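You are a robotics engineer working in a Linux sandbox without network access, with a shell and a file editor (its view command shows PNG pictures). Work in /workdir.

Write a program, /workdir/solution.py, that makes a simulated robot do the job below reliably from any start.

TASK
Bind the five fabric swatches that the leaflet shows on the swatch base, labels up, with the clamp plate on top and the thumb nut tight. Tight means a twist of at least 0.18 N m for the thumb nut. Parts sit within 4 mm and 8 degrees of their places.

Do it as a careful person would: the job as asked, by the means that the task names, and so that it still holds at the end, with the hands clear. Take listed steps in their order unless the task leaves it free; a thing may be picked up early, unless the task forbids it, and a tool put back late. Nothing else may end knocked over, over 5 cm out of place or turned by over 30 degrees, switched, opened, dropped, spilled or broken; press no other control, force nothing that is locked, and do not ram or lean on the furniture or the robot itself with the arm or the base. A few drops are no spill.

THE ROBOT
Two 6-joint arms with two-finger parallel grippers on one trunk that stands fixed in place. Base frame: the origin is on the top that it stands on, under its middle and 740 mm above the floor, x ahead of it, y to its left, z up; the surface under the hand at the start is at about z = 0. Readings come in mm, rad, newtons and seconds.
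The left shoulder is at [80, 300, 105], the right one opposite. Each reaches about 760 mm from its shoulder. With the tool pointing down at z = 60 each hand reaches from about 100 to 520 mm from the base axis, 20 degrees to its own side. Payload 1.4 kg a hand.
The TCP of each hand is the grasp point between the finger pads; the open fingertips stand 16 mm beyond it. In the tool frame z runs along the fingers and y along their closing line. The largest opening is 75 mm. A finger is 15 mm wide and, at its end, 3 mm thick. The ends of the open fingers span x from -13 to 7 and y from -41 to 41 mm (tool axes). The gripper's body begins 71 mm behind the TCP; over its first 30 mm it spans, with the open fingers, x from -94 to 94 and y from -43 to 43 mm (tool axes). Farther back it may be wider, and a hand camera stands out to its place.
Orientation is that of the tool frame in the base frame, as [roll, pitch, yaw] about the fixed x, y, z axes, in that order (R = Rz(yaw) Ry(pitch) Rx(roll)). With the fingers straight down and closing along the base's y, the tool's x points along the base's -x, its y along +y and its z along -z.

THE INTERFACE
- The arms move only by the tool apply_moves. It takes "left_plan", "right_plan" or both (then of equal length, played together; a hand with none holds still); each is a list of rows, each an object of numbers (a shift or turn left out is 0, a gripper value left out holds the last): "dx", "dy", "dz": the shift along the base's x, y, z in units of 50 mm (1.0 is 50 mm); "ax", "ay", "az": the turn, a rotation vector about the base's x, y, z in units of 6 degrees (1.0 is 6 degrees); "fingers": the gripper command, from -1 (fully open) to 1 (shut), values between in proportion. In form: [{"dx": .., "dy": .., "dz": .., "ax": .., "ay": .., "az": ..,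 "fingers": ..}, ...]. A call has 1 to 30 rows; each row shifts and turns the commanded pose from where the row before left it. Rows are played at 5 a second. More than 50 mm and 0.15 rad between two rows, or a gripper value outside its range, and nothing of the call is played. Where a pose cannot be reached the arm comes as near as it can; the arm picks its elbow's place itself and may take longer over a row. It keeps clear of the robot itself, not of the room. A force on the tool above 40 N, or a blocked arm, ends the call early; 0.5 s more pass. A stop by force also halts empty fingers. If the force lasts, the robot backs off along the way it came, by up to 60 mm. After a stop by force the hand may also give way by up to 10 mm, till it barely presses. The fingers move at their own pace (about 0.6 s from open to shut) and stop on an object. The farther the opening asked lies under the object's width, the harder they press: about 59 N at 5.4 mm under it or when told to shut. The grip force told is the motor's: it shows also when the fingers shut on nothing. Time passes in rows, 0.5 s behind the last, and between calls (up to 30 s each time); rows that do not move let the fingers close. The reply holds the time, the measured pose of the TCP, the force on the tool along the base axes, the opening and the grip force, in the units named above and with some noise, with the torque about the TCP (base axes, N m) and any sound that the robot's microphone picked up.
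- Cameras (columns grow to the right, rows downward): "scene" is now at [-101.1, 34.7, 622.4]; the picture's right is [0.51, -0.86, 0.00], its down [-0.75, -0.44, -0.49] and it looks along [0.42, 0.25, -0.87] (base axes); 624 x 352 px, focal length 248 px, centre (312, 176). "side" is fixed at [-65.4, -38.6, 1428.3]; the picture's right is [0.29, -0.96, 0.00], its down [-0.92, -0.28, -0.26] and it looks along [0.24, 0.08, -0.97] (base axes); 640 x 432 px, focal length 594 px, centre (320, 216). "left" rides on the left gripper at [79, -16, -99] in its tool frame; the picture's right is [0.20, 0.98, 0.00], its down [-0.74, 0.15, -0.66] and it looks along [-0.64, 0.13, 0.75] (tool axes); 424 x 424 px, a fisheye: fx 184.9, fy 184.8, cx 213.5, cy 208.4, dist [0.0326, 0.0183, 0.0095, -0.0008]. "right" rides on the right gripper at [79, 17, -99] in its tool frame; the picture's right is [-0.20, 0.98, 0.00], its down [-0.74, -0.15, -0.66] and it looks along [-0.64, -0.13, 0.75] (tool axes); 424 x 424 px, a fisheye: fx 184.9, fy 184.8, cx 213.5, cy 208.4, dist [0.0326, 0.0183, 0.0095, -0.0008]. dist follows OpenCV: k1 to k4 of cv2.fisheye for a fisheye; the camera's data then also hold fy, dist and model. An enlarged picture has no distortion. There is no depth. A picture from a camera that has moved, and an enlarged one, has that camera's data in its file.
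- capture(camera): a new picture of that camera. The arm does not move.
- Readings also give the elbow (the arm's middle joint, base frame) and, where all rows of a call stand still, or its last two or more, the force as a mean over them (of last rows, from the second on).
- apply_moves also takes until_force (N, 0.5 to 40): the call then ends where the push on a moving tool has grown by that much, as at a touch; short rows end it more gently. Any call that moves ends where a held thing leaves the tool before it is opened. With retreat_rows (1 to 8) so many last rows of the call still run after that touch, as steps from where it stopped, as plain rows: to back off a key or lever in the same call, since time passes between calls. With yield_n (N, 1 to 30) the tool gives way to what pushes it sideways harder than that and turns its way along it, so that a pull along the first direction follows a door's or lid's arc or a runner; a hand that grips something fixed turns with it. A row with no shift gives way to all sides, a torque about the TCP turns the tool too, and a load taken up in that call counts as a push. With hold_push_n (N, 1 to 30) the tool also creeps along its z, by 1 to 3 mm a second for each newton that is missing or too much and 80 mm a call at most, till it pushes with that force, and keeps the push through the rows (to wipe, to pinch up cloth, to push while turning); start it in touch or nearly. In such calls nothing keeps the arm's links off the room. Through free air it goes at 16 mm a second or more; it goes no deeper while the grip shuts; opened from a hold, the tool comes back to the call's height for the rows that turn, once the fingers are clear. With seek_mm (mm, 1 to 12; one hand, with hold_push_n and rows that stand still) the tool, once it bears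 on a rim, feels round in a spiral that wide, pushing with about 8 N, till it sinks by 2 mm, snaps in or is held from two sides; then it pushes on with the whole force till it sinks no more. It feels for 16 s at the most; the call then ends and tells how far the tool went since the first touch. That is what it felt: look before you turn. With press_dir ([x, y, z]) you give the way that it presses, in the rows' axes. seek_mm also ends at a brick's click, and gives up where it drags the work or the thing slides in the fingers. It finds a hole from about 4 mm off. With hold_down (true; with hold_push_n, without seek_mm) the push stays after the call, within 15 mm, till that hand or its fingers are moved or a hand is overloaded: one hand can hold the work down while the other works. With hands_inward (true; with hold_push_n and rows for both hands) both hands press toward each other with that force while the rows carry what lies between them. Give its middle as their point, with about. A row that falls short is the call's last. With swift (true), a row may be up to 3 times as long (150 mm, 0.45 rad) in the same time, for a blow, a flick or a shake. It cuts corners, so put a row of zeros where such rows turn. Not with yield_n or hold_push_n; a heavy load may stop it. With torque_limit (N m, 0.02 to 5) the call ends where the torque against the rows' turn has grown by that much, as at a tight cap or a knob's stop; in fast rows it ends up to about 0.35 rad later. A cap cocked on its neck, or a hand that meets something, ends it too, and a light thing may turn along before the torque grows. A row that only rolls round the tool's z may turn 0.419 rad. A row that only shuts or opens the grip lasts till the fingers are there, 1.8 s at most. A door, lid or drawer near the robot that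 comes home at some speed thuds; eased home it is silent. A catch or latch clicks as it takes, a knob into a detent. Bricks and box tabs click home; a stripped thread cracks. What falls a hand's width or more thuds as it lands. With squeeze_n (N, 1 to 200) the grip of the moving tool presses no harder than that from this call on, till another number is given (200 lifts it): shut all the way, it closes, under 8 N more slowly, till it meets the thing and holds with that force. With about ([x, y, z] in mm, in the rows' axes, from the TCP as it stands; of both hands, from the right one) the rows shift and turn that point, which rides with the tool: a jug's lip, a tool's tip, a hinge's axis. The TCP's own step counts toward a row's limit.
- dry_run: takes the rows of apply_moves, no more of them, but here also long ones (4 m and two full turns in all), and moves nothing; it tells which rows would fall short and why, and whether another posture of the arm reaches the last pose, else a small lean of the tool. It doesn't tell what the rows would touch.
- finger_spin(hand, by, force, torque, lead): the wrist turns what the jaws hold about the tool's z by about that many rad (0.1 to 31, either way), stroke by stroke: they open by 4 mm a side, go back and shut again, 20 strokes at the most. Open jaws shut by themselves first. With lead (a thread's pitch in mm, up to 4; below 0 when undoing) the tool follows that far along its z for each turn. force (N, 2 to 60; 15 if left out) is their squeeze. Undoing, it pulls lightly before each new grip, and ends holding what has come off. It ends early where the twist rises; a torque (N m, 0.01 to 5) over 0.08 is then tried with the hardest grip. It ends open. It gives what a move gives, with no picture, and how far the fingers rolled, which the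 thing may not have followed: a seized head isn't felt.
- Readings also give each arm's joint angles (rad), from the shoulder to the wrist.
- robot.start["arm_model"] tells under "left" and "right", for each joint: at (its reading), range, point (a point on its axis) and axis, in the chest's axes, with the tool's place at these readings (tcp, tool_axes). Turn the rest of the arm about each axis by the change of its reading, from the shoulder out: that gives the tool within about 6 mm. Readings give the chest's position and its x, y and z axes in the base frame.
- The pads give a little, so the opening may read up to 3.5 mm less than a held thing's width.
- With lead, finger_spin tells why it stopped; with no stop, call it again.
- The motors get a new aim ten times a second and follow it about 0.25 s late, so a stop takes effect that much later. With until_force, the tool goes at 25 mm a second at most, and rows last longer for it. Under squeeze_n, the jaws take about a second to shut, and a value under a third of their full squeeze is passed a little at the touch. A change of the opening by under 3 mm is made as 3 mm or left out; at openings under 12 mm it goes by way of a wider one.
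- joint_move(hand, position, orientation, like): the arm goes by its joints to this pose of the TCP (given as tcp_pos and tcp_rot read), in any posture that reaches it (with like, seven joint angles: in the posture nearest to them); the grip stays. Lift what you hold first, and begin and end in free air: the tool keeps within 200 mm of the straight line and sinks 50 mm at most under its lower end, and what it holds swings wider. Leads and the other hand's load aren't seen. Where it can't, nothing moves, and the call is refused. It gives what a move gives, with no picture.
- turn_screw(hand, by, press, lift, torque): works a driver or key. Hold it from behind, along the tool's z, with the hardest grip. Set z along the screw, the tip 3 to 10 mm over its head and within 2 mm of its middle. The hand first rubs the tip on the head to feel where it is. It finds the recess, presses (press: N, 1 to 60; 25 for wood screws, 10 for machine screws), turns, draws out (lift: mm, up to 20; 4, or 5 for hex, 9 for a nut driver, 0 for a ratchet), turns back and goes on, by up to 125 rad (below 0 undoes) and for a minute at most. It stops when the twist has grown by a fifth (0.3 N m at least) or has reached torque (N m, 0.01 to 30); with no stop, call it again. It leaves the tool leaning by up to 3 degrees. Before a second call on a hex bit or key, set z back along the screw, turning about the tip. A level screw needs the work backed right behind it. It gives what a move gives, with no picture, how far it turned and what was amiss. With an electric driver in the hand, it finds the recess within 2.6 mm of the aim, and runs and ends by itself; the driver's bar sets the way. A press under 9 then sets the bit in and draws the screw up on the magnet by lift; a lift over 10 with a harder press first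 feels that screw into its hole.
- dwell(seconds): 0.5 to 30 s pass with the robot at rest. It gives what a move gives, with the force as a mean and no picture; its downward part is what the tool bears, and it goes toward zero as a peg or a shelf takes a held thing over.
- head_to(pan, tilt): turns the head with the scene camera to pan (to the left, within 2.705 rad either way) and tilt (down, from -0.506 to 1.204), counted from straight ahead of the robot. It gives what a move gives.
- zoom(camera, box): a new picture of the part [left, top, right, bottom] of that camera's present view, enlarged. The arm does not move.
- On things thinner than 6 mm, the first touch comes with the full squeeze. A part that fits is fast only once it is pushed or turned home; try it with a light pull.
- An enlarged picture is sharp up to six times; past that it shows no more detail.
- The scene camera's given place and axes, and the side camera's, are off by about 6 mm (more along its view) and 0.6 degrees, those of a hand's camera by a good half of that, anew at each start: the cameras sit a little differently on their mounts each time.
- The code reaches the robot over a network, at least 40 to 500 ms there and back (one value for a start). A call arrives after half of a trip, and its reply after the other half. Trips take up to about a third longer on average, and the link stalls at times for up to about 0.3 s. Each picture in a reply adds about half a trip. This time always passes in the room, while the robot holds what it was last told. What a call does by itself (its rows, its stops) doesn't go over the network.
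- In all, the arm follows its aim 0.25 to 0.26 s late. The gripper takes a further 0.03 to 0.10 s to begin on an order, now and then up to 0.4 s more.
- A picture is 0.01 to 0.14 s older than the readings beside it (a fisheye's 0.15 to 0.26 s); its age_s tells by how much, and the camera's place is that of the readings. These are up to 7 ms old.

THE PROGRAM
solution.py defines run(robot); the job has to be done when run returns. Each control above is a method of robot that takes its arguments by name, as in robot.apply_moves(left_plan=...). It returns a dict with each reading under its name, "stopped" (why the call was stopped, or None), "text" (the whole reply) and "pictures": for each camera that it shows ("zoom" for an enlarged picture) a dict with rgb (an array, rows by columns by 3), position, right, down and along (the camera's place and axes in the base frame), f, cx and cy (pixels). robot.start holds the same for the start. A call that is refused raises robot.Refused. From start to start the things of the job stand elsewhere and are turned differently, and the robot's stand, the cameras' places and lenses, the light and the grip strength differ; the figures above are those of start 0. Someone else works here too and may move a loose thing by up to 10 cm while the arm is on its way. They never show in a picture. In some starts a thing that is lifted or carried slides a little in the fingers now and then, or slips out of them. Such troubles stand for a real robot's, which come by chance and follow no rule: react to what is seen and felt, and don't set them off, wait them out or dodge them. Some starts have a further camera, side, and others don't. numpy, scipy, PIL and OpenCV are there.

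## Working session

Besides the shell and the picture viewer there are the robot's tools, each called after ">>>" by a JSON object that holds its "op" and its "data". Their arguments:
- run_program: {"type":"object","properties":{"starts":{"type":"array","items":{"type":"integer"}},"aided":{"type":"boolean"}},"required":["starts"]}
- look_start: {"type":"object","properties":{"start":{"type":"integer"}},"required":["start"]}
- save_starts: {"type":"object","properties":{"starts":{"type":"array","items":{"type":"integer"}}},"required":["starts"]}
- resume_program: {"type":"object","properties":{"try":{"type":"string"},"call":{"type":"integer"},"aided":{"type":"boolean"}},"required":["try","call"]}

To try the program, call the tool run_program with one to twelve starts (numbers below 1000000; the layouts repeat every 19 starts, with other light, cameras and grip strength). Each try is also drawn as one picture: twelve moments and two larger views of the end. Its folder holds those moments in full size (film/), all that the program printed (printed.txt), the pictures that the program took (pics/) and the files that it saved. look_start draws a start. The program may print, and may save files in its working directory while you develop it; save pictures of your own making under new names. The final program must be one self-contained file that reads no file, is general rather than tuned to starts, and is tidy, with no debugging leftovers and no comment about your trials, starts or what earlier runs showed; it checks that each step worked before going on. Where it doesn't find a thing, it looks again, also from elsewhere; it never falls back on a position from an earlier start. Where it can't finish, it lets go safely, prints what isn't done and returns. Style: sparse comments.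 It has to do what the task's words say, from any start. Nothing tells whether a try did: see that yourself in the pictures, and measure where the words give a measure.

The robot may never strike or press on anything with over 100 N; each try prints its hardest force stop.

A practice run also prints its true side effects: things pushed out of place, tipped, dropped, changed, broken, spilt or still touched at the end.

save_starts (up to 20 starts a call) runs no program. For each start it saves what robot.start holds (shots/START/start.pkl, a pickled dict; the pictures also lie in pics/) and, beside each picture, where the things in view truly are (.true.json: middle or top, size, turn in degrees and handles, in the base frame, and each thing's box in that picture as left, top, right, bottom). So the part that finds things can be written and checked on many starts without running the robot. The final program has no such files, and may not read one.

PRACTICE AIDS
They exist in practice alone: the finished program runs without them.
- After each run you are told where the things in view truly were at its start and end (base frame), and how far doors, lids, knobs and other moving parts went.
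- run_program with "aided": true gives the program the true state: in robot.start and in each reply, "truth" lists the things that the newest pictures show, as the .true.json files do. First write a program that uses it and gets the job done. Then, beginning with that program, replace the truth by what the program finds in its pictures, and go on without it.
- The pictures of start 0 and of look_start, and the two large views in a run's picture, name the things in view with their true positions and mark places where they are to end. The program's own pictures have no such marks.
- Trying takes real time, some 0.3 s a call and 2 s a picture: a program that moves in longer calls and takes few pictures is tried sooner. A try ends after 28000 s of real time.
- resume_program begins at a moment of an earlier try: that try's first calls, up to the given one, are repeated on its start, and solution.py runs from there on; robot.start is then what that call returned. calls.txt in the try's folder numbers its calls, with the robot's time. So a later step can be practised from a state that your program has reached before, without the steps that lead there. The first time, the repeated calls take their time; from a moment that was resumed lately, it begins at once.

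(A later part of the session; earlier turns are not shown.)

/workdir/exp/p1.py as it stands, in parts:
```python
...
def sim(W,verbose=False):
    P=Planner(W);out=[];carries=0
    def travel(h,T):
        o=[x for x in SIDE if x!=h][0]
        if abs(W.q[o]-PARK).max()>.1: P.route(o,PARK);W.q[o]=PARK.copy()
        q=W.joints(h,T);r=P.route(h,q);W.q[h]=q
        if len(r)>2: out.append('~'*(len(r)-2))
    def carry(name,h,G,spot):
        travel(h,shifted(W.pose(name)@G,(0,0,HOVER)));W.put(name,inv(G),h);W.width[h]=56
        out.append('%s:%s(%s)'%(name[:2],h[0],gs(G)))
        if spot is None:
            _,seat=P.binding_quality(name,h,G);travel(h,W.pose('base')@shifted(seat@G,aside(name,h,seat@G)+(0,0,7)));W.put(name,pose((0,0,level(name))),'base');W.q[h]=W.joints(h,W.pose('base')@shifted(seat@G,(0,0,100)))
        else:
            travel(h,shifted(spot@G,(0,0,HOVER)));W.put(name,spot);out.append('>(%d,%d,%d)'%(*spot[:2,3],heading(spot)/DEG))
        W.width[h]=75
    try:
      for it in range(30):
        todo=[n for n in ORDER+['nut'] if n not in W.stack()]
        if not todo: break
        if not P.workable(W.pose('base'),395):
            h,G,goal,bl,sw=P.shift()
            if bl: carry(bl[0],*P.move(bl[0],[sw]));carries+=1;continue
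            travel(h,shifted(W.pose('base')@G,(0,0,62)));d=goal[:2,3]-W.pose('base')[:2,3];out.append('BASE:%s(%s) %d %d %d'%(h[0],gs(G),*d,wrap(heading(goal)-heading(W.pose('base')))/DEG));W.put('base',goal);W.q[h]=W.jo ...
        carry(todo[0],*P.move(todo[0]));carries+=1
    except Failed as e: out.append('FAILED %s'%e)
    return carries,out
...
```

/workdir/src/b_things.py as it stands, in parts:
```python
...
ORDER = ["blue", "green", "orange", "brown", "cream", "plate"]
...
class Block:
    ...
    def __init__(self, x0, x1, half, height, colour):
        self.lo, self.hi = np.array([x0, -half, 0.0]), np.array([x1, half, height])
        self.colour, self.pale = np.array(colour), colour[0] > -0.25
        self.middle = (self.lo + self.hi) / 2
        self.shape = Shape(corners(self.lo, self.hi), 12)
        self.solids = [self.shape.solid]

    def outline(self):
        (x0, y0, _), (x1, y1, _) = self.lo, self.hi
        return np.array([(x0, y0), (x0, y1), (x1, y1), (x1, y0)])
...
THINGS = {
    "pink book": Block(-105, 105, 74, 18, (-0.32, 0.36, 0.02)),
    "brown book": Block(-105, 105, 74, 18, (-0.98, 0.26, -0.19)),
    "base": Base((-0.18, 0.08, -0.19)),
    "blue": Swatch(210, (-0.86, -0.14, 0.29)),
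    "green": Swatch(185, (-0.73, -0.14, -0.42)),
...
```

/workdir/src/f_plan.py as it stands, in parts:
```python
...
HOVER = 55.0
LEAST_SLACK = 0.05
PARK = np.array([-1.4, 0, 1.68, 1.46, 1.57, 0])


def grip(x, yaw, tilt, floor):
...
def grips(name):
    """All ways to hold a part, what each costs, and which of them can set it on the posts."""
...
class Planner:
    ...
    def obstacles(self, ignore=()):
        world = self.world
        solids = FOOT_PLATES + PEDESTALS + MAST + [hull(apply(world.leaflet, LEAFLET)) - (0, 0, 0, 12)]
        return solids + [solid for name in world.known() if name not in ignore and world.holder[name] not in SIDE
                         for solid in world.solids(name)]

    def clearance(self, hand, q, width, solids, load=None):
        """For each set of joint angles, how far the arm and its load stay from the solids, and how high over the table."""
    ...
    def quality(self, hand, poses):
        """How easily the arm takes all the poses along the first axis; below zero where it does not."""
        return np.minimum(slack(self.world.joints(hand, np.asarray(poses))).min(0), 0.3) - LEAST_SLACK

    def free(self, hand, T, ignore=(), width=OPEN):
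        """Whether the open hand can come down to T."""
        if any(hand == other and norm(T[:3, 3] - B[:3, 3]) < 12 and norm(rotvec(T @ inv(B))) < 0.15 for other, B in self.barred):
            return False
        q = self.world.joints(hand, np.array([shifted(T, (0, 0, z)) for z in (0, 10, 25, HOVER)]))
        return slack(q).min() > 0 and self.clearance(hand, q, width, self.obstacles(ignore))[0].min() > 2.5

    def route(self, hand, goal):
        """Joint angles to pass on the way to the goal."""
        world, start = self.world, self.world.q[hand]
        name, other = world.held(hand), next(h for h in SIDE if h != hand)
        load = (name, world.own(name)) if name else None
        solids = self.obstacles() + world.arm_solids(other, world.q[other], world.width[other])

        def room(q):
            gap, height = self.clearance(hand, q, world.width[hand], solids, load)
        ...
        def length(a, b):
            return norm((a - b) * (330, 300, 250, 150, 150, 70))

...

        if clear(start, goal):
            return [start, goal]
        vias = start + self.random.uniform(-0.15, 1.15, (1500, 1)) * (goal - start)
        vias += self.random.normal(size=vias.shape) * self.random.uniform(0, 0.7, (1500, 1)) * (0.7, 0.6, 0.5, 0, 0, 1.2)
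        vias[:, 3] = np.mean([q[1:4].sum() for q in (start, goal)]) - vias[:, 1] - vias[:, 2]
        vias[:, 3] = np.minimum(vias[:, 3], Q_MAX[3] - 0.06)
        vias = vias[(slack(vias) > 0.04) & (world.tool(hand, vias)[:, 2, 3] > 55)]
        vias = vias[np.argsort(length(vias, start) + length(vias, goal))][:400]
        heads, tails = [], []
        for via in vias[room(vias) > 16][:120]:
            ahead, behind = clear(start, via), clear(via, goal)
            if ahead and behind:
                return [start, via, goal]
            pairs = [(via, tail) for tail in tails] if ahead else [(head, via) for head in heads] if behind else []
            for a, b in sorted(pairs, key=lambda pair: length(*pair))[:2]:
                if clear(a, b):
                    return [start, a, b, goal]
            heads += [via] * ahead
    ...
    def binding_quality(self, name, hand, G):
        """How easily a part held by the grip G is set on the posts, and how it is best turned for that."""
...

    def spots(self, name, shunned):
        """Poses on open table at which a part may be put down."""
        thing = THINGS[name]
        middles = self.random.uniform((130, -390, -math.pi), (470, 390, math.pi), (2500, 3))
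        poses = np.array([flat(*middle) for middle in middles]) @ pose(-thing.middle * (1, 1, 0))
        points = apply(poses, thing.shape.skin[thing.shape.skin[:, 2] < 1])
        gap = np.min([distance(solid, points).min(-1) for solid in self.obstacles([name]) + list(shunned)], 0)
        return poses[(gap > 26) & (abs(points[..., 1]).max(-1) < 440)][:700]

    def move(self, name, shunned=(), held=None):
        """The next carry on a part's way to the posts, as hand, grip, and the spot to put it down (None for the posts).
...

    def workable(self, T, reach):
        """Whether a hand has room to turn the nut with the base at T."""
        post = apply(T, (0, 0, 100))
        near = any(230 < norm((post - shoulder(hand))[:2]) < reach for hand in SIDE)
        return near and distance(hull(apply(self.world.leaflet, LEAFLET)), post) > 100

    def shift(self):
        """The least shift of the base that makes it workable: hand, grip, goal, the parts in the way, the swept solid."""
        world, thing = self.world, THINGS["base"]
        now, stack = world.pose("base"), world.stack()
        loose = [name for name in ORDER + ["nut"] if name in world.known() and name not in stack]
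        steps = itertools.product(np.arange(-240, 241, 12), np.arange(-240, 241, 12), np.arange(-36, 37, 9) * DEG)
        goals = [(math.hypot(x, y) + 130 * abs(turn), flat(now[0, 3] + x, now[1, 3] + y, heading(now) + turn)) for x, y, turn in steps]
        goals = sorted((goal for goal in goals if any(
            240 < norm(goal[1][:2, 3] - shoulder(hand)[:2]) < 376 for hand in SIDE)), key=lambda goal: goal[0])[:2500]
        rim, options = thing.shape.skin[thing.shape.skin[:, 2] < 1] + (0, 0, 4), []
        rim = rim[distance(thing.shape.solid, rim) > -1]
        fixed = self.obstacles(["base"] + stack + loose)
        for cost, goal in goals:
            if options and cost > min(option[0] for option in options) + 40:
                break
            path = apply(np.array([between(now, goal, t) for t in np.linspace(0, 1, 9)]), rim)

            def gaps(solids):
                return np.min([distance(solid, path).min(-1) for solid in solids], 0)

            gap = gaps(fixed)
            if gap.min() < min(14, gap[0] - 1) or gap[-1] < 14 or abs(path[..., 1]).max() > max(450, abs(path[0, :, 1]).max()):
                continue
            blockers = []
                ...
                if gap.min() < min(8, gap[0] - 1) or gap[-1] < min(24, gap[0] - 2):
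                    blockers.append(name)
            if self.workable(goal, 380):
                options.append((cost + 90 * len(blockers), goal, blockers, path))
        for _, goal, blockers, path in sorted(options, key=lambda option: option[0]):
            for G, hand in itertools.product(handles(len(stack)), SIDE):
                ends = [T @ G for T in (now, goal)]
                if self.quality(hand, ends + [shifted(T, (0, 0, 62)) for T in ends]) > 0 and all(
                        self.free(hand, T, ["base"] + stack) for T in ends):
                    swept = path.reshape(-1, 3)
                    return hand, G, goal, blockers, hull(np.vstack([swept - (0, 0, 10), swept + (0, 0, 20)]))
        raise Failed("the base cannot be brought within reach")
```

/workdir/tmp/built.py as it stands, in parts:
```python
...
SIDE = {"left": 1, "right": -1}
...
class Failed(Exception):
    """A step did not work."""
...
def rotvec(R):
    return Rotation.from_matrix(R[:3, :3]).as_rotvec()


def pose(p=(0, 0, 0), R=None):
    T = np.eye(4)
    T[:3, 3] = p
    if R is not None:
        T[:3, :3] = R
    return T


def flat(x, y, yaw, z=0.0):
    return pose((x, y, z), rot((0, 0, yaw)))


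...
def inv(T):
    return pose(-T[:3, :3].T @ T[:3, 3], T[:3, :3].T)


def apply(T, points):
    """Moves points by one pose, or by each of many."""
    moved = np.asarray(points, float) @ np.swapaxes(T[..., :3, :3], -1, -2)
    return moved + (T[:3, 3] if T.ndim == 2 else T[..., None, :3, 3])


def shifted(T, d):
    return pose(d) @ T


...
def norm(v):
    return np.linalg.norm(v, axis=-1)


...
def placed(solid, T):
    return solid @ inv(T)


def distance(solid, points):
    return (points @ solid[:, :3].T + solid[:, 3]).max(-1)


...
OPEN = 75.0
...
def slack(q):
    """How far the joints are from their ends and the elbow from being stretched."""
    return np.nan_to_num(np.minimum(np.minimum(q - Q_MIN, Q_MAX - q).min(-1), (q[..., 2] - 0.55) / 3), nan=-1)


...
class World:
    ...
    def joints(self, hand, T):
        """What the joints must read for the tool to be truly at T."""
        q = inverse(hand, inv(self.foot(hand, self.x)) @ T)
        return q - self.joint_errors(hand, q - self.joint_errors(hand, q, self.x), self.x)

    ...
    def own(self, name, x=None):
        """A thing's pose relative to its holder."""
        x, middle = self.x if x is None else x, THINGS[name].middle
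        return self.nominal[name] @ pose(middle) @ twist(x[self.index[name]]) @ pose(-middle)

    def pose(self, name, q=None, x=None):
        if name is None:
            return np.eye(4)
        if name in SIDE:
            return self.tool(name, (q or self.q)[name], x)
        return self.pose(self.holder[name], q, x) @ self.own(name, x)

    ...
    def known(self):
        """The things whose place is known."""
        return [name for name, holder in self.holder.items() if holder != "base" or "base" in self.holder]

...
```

```bash
cd /workdir; python3 - <<'E'
p='src/f_plan.py';s=open(p).read()
s=s.replace('''        vias = vias[np.argsort(length(vias, start) + length(vias, goal))][:400]
        heads, tails = [], []
        for via in vias[room(vias) > 16][:120]:''','''        order = np.argsort(length(vias, start) + length(vias, goal))
        vias = vias[order[np.unique((np.linspace(0, 1, 220) ** 2 * (len(order) - 1)).astype(int))]]
        heads, tails = [], []
        for via in vias[room(vias) > 16]:''')
i=s.index('    def free(');j=s.index('    def route(')
s=s[:i]+'''    def opening(self, hand, T, ignore):
        """The opening with which the hand can come down to T, or None."""
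        if any(hand == other and norm(T[:3, 3] - B[:3, 3]) < 12 and norm(rotvec(T @ inv(B))) < 0.15 for other, B in self.barred):
            return None
        q, solids = self.world.joints(hand, np.array([shifted(T, (0, 0, z)) for z in (0, 10, 25, HOVER)])), self.obstacles(ignore)
        if slack(q).min() > 0:
            for width, margin in ((OPEN, 4), (50 if "nut" in ignore or "base" in ignore and len(ignore) < 3 else 65, 2)):
                if self.clearance(hand, q, width, solids)[0].min() > margin:
                    return width
        return None

'''+s[j:]
i=s.index('    def spots(');j=s.index('    def workable(')
s=s[:i]+'''    def loose(self):
        return [name for name in ORDER + ["nut"] if self.world.holder.get(name, "lost") is None]

    def spots(self, name, shunned):
        """Poses at which a part may be put down, what they cost, and for each other loose part whether it is in the way."""
        thing, others = THINGS[name], [other for other in self.loose() if other != name]
        poses = SPOTS @ pose(-thing.middle * (1, 1, 0))
        points = apply(poses, thing.footprint)
        inside = (abs(points[..., 1]).max(-1) < 440) & (points[..., 0].min(-1) > 0)
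        poses, points = poses[inside], points[inside]

        def gap(solids):
            return np.min([distance(solid, points).min(-1) for solid in solids], 0)

        room = gap(self.obstacles([name] + others) + list(shunned))
        poses, points, room = poses[room > 10], points[room > 10], room[room > 10]
        blocked = {}
        for other in others:
            near = gap(self.world.solids(other))
            blocked[other] = near < 10
            room = np.where(near < 10, room, np.minimum(room, near))
        costs = 0.02 * np.maximum(35 - room, 0) + sum(blocked.values()) * (np.inf if shunned else 1.6)
        return poses, np.nan_to_num(costs, nan=0.02 * np.maximum(35 - room, 0), posinf=np.inf), blocked

    def carry(self, name, shunned=()):
        """The next carry on a part's way to the posts: part, hand, grip, and the spot to put it (None for the posts).

        It may be a carry that gets another part out of the way. With shunned solids the part is put down clear of them.
        """
        world, now = self.world, self.world.pose(name)
        held = world.holder[name]
        G, tilts, binding = grips(name)
        if held:
            G, tilts, binding = np.vstack([G, [inv(world.own(name))]]), np.r_[tilts, 0], np.r_[binding, False]
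        hands, ways = np.repeat(list(SIDE), len(G)), np.vstack([G, G])

        def price(quality):
            return np.where(quality > 0, (2.5 * (0.25 - quality).T + np.tile(tilts, 2)).T, np.inf)

        spots, extra, blocked = self.spots(name, shunned)
        T = np.vstack([spots, [now]]) @ G[:, None]
        costs = price(np.vstack([self.quality(hand, [T, shifted(T, (0, 0, HOVER))]) for hand in SIDE]))
        costs, first = costs[:, :-1], costs[:, -1]
        if held:
            first = np.where((hands == held) & (np.arange(len(ways)) % len(G) == len(G) - 1), 0, np.inf)
        else:
            for i in np.flatnonzero(first < np.inf):
                first[i] += {None: np.inf, OPEN: 0}.get(self.opening(hands[i], now @ ways[i], [name]), 0.3)
        final = price(np.array([self.binding_quality(name, hand, way)[0] if useful else -1
                                for hand, way, useful in zip(hands, ways, np.tile(binding, 2))]))
        away = 0.0006 * norm(spots[:, :3, 3] - now[:3, 3]) + extra
        for _ in range(400):
            togo = final
            for _ in range(3):
                onward = np.minimum((1 + costs + togo[:, None]).min(0, initial=np.inf), 9 if shunned or held else np.inf)
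                togo = np.minimum(final, (costs + onward + extra).min(1, initial=np.inf))
            relays = first[:, None] + costs + away + onward
            i = (first + final).argmin()
            if not shunned and first[i] + final[i] < relays.min(initial=np.inf):
                return name, hands[i], ways[i], None
            if relays.min(initial=np.inf) == np.inf:
                break
            i, j = np.unravel_index(relays.argmin(), relays.shape)
            blockers = [other for other in blocked if blocked[other][j]]
            pair = [i] + [(costs[:, j] + togo).argmin()] * int(onward[j] < 9)
            bad = [k for k in pair if not self.opening(hands[k], spots[j] @ ways[k], [name] + blockers)]
            costs[bad, j] = np.inf
            if bad:
                extra[j] += 0.05
                away[j] += 0.05
            elif not blockers:
                return name, hands[i], ways[i], spots[j]
            elif not held:
                return self.carry(blockers[0], [placed(THINGS[name].solids[0], spots[j]) - (0, 0, 0, 12)])
            else:
                costs[:, j] = np.inf
        raise Failed(f"no hand can take the {name} part or find room for it")

'''+s[j:]
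s=s.replace('''        loose = [name for name in ORDER + ["nut"] if name in world.known() and name not in stack]
''','''        loose = self.loose()
''')
s=s.replace("self.free(hand, T, [\"base\"] + stack)","self.opening(hand, T, [\"base\"] + stack)")
s=s.replace('''PARK = np.array([-1.4, 0, 1.68, 1.46, 1.57, 0])
''','''PARK = np.array([-1.4, 0, 1.68, 1.46, 1.57, 0])
SPOTS = np.array([flat(*spot) for spot in np.random.default_rng(2).uniform((60, -390, -math.pi), (480, 390, math.pi), (7000, 3))])
''')
s=s.replace('''        rim, options = thing.shape.skin[thing.shape.skin[:, 2] < 1] + (0, 0, 4), []
        rim = rim[distance(thing.shape.solid, rim) > -1]
''','''        options = []
''').replace("for t in np.linspace(0, 1, 9)]), rim)","for t in np.linspace(0, 1, 9)]), thing.footprint)")
open(p,'w').write(s)
p='src/b_things.py';s=open(p).read()
s=s.replace('''        self.solids = [self.shape.solid]
''','''        self.solids = [self.shape.solid]
        self.footprint = np.array(list(itertools.product(
            np.linspace(x0, x1, math.ceil((x1 - x0) / 20) + 1), np.linspace(-half, half, math.ceil(half / 12) + 1), [3])))
''')
open(p,'w').write(s)
p='exp/p1.py';s=open(p).read()
s=s.replace("carry(bl[0],*P.move(bl[0],[sw]))","carry(*P.carry(bl[0],[sw-(0,0,0,14)]))").replace("carry(todo[0],*P.move(todo[0]))","carry(*P.carry(todo[0]))")
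open(p,'w').write(s)
E
cd exp; OMP_NUM_THREADS=1 python3 p1.py 'range(0,19,2)' > /tmp/k0 2>&1 & OMP_NUM_THREADS=1 python3 p1.py 'range(1,19,2)' >/tmp/k1 2>&1; wait; cat /tmp/k0 /tmp/k1
```

```text
0 11 19s BASE:l(x15 y-90 t0) -72 0 0 bl:r(x128 y180 t0) >(199,-31,-148) bl:l(x17 y180 t-12) ~ ~ gr:l(x15 y0 t0) ~~ >(188,-37,-148) gr:l(x17 y180 t-12) ~ ~~ or:l(x17 y180 t-12) ~ br:l(x15 y0 t0) >(248,101,-132) br:l(x17 y180 t-12) ~ ~ cr:l(x15 y0 t0) >(344,408,-70) cr:l(x17 y180 t-12) ~ pl:l(x10 y0 t-24) nu:l(x0 y20 t0)
2 8 21s BASE:l(x15 y90 t-24) -120 12 0 bl:r(x19 y180 t-24) gr:l(x17 y180 t-12) ~~ or:l(x17 y180 t-12) br:r(x19 y180 t-24) cr:l(x17 y180 t-12) ~ pl:l(x19 y180 t-24) ~ ~ nu:r(x-3 y180 t18) >(142,-87,166) ~ nu:l(x0 y-140 t0) ~
4 9 20s bl:r(x15 y180 t0) >(199,-31,-148) ~~ bl:l(x17 y180 t-12) ~ ~~ gr:l(x17 y180 t-12) ~ or:l(x19 y180 t-24) br:l(x17 y180 t-12) ~ ~ cr:l(x17 y180 t-12) pl:r(x41 y180 t-35) >(205,-40,-150) ~ pl:l(x12 y0 t-12) ~ ~ nu:l(x0 y119 t0) ~
6 10 23s bl:r(x170 y180 t0) ~ >(217,-151,165) ~ bl:l(x19 y180 t-24) ~ ~ gr:l(x17 y180 t-12) ~ or:l(x17 y180 t-12) ~ br:l(x17 y180 t-12) ~~ ~ cr:l(x17 y180 t-12) pl:r(x39 y180 t-24) >(363,46,-164) ~ pl:l(x17 y180 t-12) ~ nu:r(x0 y0 t0) >(262,11,158) ~ nu:l(x0 y40 t0) ~
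8 11 17s BASE:l(x15 y90 t0) -48 0 0 bl:r(x-5 y180 t0) >(179,-21,133) bl:l(x17 y180 t-12) ~ ~ gr:l(x145 y0 t0) ~ >(42,-104,33) gr:l(x17 y180 t-12) ~ ~ or:l(x17 y180 t-12) ~~ br:l(x17 y180 t-12) ~ ~ cr:l(x15 y0 t0) >(386,361,-83) cr:l(x17 y180 t-12) pl:r(x15 y0 t0) >(162,-71,170) ~ pl:l(x17 y180 t-12) ~ nu:l(x0 y160 t0)
10 12 27s BASE:l(x15 y90 t0) -48 0 0 bl:r(x-2 y180 t-12) >(270,-6,-151) ~~ bl:l(x17 y180 t-12) ~~ ~ gr:l(x15 y0 t0) ~~ >(249,-5,-149) gr:l(x17 y180 t-12) ~ ~ or:l(x17 y180 t-12) ~ br:l(x19 y180 t-24) ~ ~ cr:l(x-5 y0 t0) >(398,332,-92) cr:l(x17 y180 t-12) pl:r(x-5 y180 t0) >(203,-77,126) ~ pl:l(x17 y180 t-12) ~ nu:r(x-5 y20 t-33) ~ >(302,-16,3) ~ nu:l(x0 y-160 t0) ~
12 11 16s BASE:l(x15 y90 t0) -48 0 0 bl:r(x15 y0 t0) >(159,-15,119) bl:l(x17 y180 t-12) ~ ~~ gr:l(x145 y0 t0) >(303,268,133) gr:l(x17 y180 t-12) ~~ or:l(x17 y180 t-12) ~~ br:l(x17 y180 t-12) ~ ~ cr:l(x15 y0 t0) >(356,374,-69) cr:l(x17 y180 t-12) pl:r(x15 y0 t0) >(195,-31,150) ~ pl:l(x17 y180 t-12) ~~ ~ nu:l(x0 y180 t0) ~
14 10 25s BASE:l(x15 y90 t-12) -60 24 0 bl:r(x172 y0 t12) ~~ >(199,-31,-148) ~~ bl:l(x17 y180 t-12) ~ ~ gr:l(x17 y180 t-12) ~ or:l(x17 y180 t-12) ~~ br:l(x19 y180 t-24) ~ ~ cr:l(x17 y180 t-12) pl:r(x15 y0 t0) >(203,-77,126) ~ pl:l(x17 y180 t-12) ~ nu:r(x0 y0 t0) >(180,-79,113) ~ nu:l(x0 y-80 t0) ~
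16 9 13s BASE:r(x15 y-90 t-12) -60 -36 -9 bl:r(x17 y180 t-12) gr:l(x-5 y0 t0) >(220,25,-136) gr:r(x17 y180 t-12) ~~ or:l(x120 y180 t0) >(312,12,178) ~ or:r(x17 y180 t-12) ~ br:r(x17 y180 t-12) ~ cr:r(x19 y180 t-24) ~ pl:r(x10 y0 t-24) ~ nu:r(x0 y-140 t0) ~
18 11 21s bl:r(x-5 y0 t0) ~ >(139,-16,118) ~ bl:l(x17 y180 t-12) ~ ~ gr:l(x95 y0 t0) >(155,392,-71) ~~ gr:l(x17 y180 t-12) ~ or:l(x-5 y0 t0) >(387,257,92) or:l(x17 y180 t-12) ~~ br:l(x19 y180 t-24) ~ ~ cr:l(x17 y180 t-12) ~ pl:l(x10 y0 t-24) ~ nu:r(x0 y-80 t0) >(172,-84,-178) ~ nu:l(x0 y0 t0) ~
1 12 24s BASE:l(x15 y-90 t0) -84 0 0 bl:r(x45 y180 t0) >(199,-31,-148) ~~ bl:l(x17 y180 t-12) ~ ~ gr:l(x-5 y0 t0) >(445,251,84) gr:l(x17 y180 t-12) ~ or:l(x17 y180 t-12) ~ br:l(x15 y0 t0) >(268,54,-135) br:l(x17 y180 t-12) ~ ~ cr:l(x17 y180 t-12) pl:r(x15 y0 t0) >(203,-77,126) ~ pl:l(x17 y180 t-12) ~~ nu:r(x0 y0 t0) >(180,-79,113) ~ nu:l(x0 y-80 t0) ~
3 9 20s BASE:l(x15 y90 t-24) -120 0 0 bl:r(x19 y180 t-24) gr:l(x17 y180 t-12) ~~ or:l(x17 y180 t-12) br:l(x19 y180 t-24) ~ ~ cr:l(x17 y180 t-12) pl:r(x-5 y180 t0) >(168,-92,135) ~ pl:l(x17 y180 t-12) ~ nu:r(x0 y-100 t18) >(268,-35,63) ~~ nu:l(x0 y-19 t0) ~
5 11 24s bl:r(x170 y180 t0) >(359,80,-167) ~~ bl:l(x17 y180 t-12) ~~ ~~ gr:l(x45 y0 t0) >(160,405,-54) ~~ gr:l(x17 y180 t-12) ~ or:l(x19 y180 t-24) br:l(x17 y180 t-12) ~ ~ cr:l(x17 y180 t-12) pl:r(x15 y0 t0) >(168,-92,135) ~ pl:l(x17 y180 t-12) ~ nu:r(x0 y-160 t0) >(180,-79,113) ~ nu:l(x0 y-80 t0) ~
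7 7 13s BASE:l(x15 y90 t-24) -132 36 18 bl:r(x17 y180 t-12) ~ gr:l(x19 y180 t-24) ~ or:l(x19 y180 t-24) br:r(x19 y180 t-24) cr:l(x19 y180 t-24) ~ pl:r(x10 y0 t-24) ~ nu:r(x0 y100 t0) ~
9 8 19s BASE:r(x15 y90 t0) -48 0 0 bl:r(x17 y180 t-12) ~ gr:r(x17 y180 t-12) ~ or:l(x15 y180 t0) >(268,27,168) ~ or:r(x17 y180 t-12) ~~ ~~ br:r(x17 y180 t-12) ~ cr:r(x19 y180 t-24) ~ ~ pl:r(x-11 y0 t-35) >(201,-364,-79) pl:r(x12 y0 t-12) FAILED no hand can take the nut part or find room for it
11 10 31s BASE:l(x15 y90 t-12) -84 -12 0 bl:r(x172 y180 t-12) ~ >(199,-31,-148) ~ bl:l(x17 y180 t-12) ~ ~ gr:l(x17 y180 t-12) ~ or:l(x17 y180 t-12) ~~ br:l(x19 y180 t-24) ~~ ~ cr:l(x17 y180 t-12) pl:r(x-5 y180 t0) >(203,-77,126) ~ pl:l(x17 y180 t-12) ~ nu:r(x0 y40 t0) >(180,-79,113) ~ nu:l(x0 y-80 t0) ~
13 10 19s BASE:l(x15 y90 t-12) -60 0 0 bl:r(x86 y180 t0) >(212,-122,179) ~ bl:l(x19 y180 t-24) ~ ~~ gr:l(x95 y0 t0) >(200,262,102) ~~ gr:l(x17 y180 t-12) ~ ~~ or:l(x17 y180 t-12) ~~ br:l(x15 y180 t0) ~~ cr:l(x19 y180 t-24) ~ pl:r(x15 y0 t0) >(87,-94,51) ~ pl:l(x17 y180 t-12) ~ ~ nu:l(x0 y59 t0)
15 10 15s BASE:l(x15 y90 t0) -24 0 0 bl:r(x128 y180 t0) >(223,-192,148) bl:l(x19 y180 t-24) ~ gr:l(x17 y180 t-12) ~ or:l(x10 y0 t-24) ~ >(341,297,85) or:l(x17 y180 t-12) ~ br:l(x17 y180 t-12) ~ ~ cr:l(x17 y180 t-12) pl:r(x8 y0 t-35) >(341,20,78) ~ pl:l(x17 y180 t-12) ~ ~ nu:l(x0 y-140 t0) ~
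17 7 10s bl:r(x12 y0 t-12) ~ gr:r(x12 y0 t-12) ~~ or:l(x12 y180 t12) ~ br:r(x12 y0 t-12) cr:l(x10 y0 t-24) pl:r(x10 y0 t-24) nu:r(x0 y119 t0)
```

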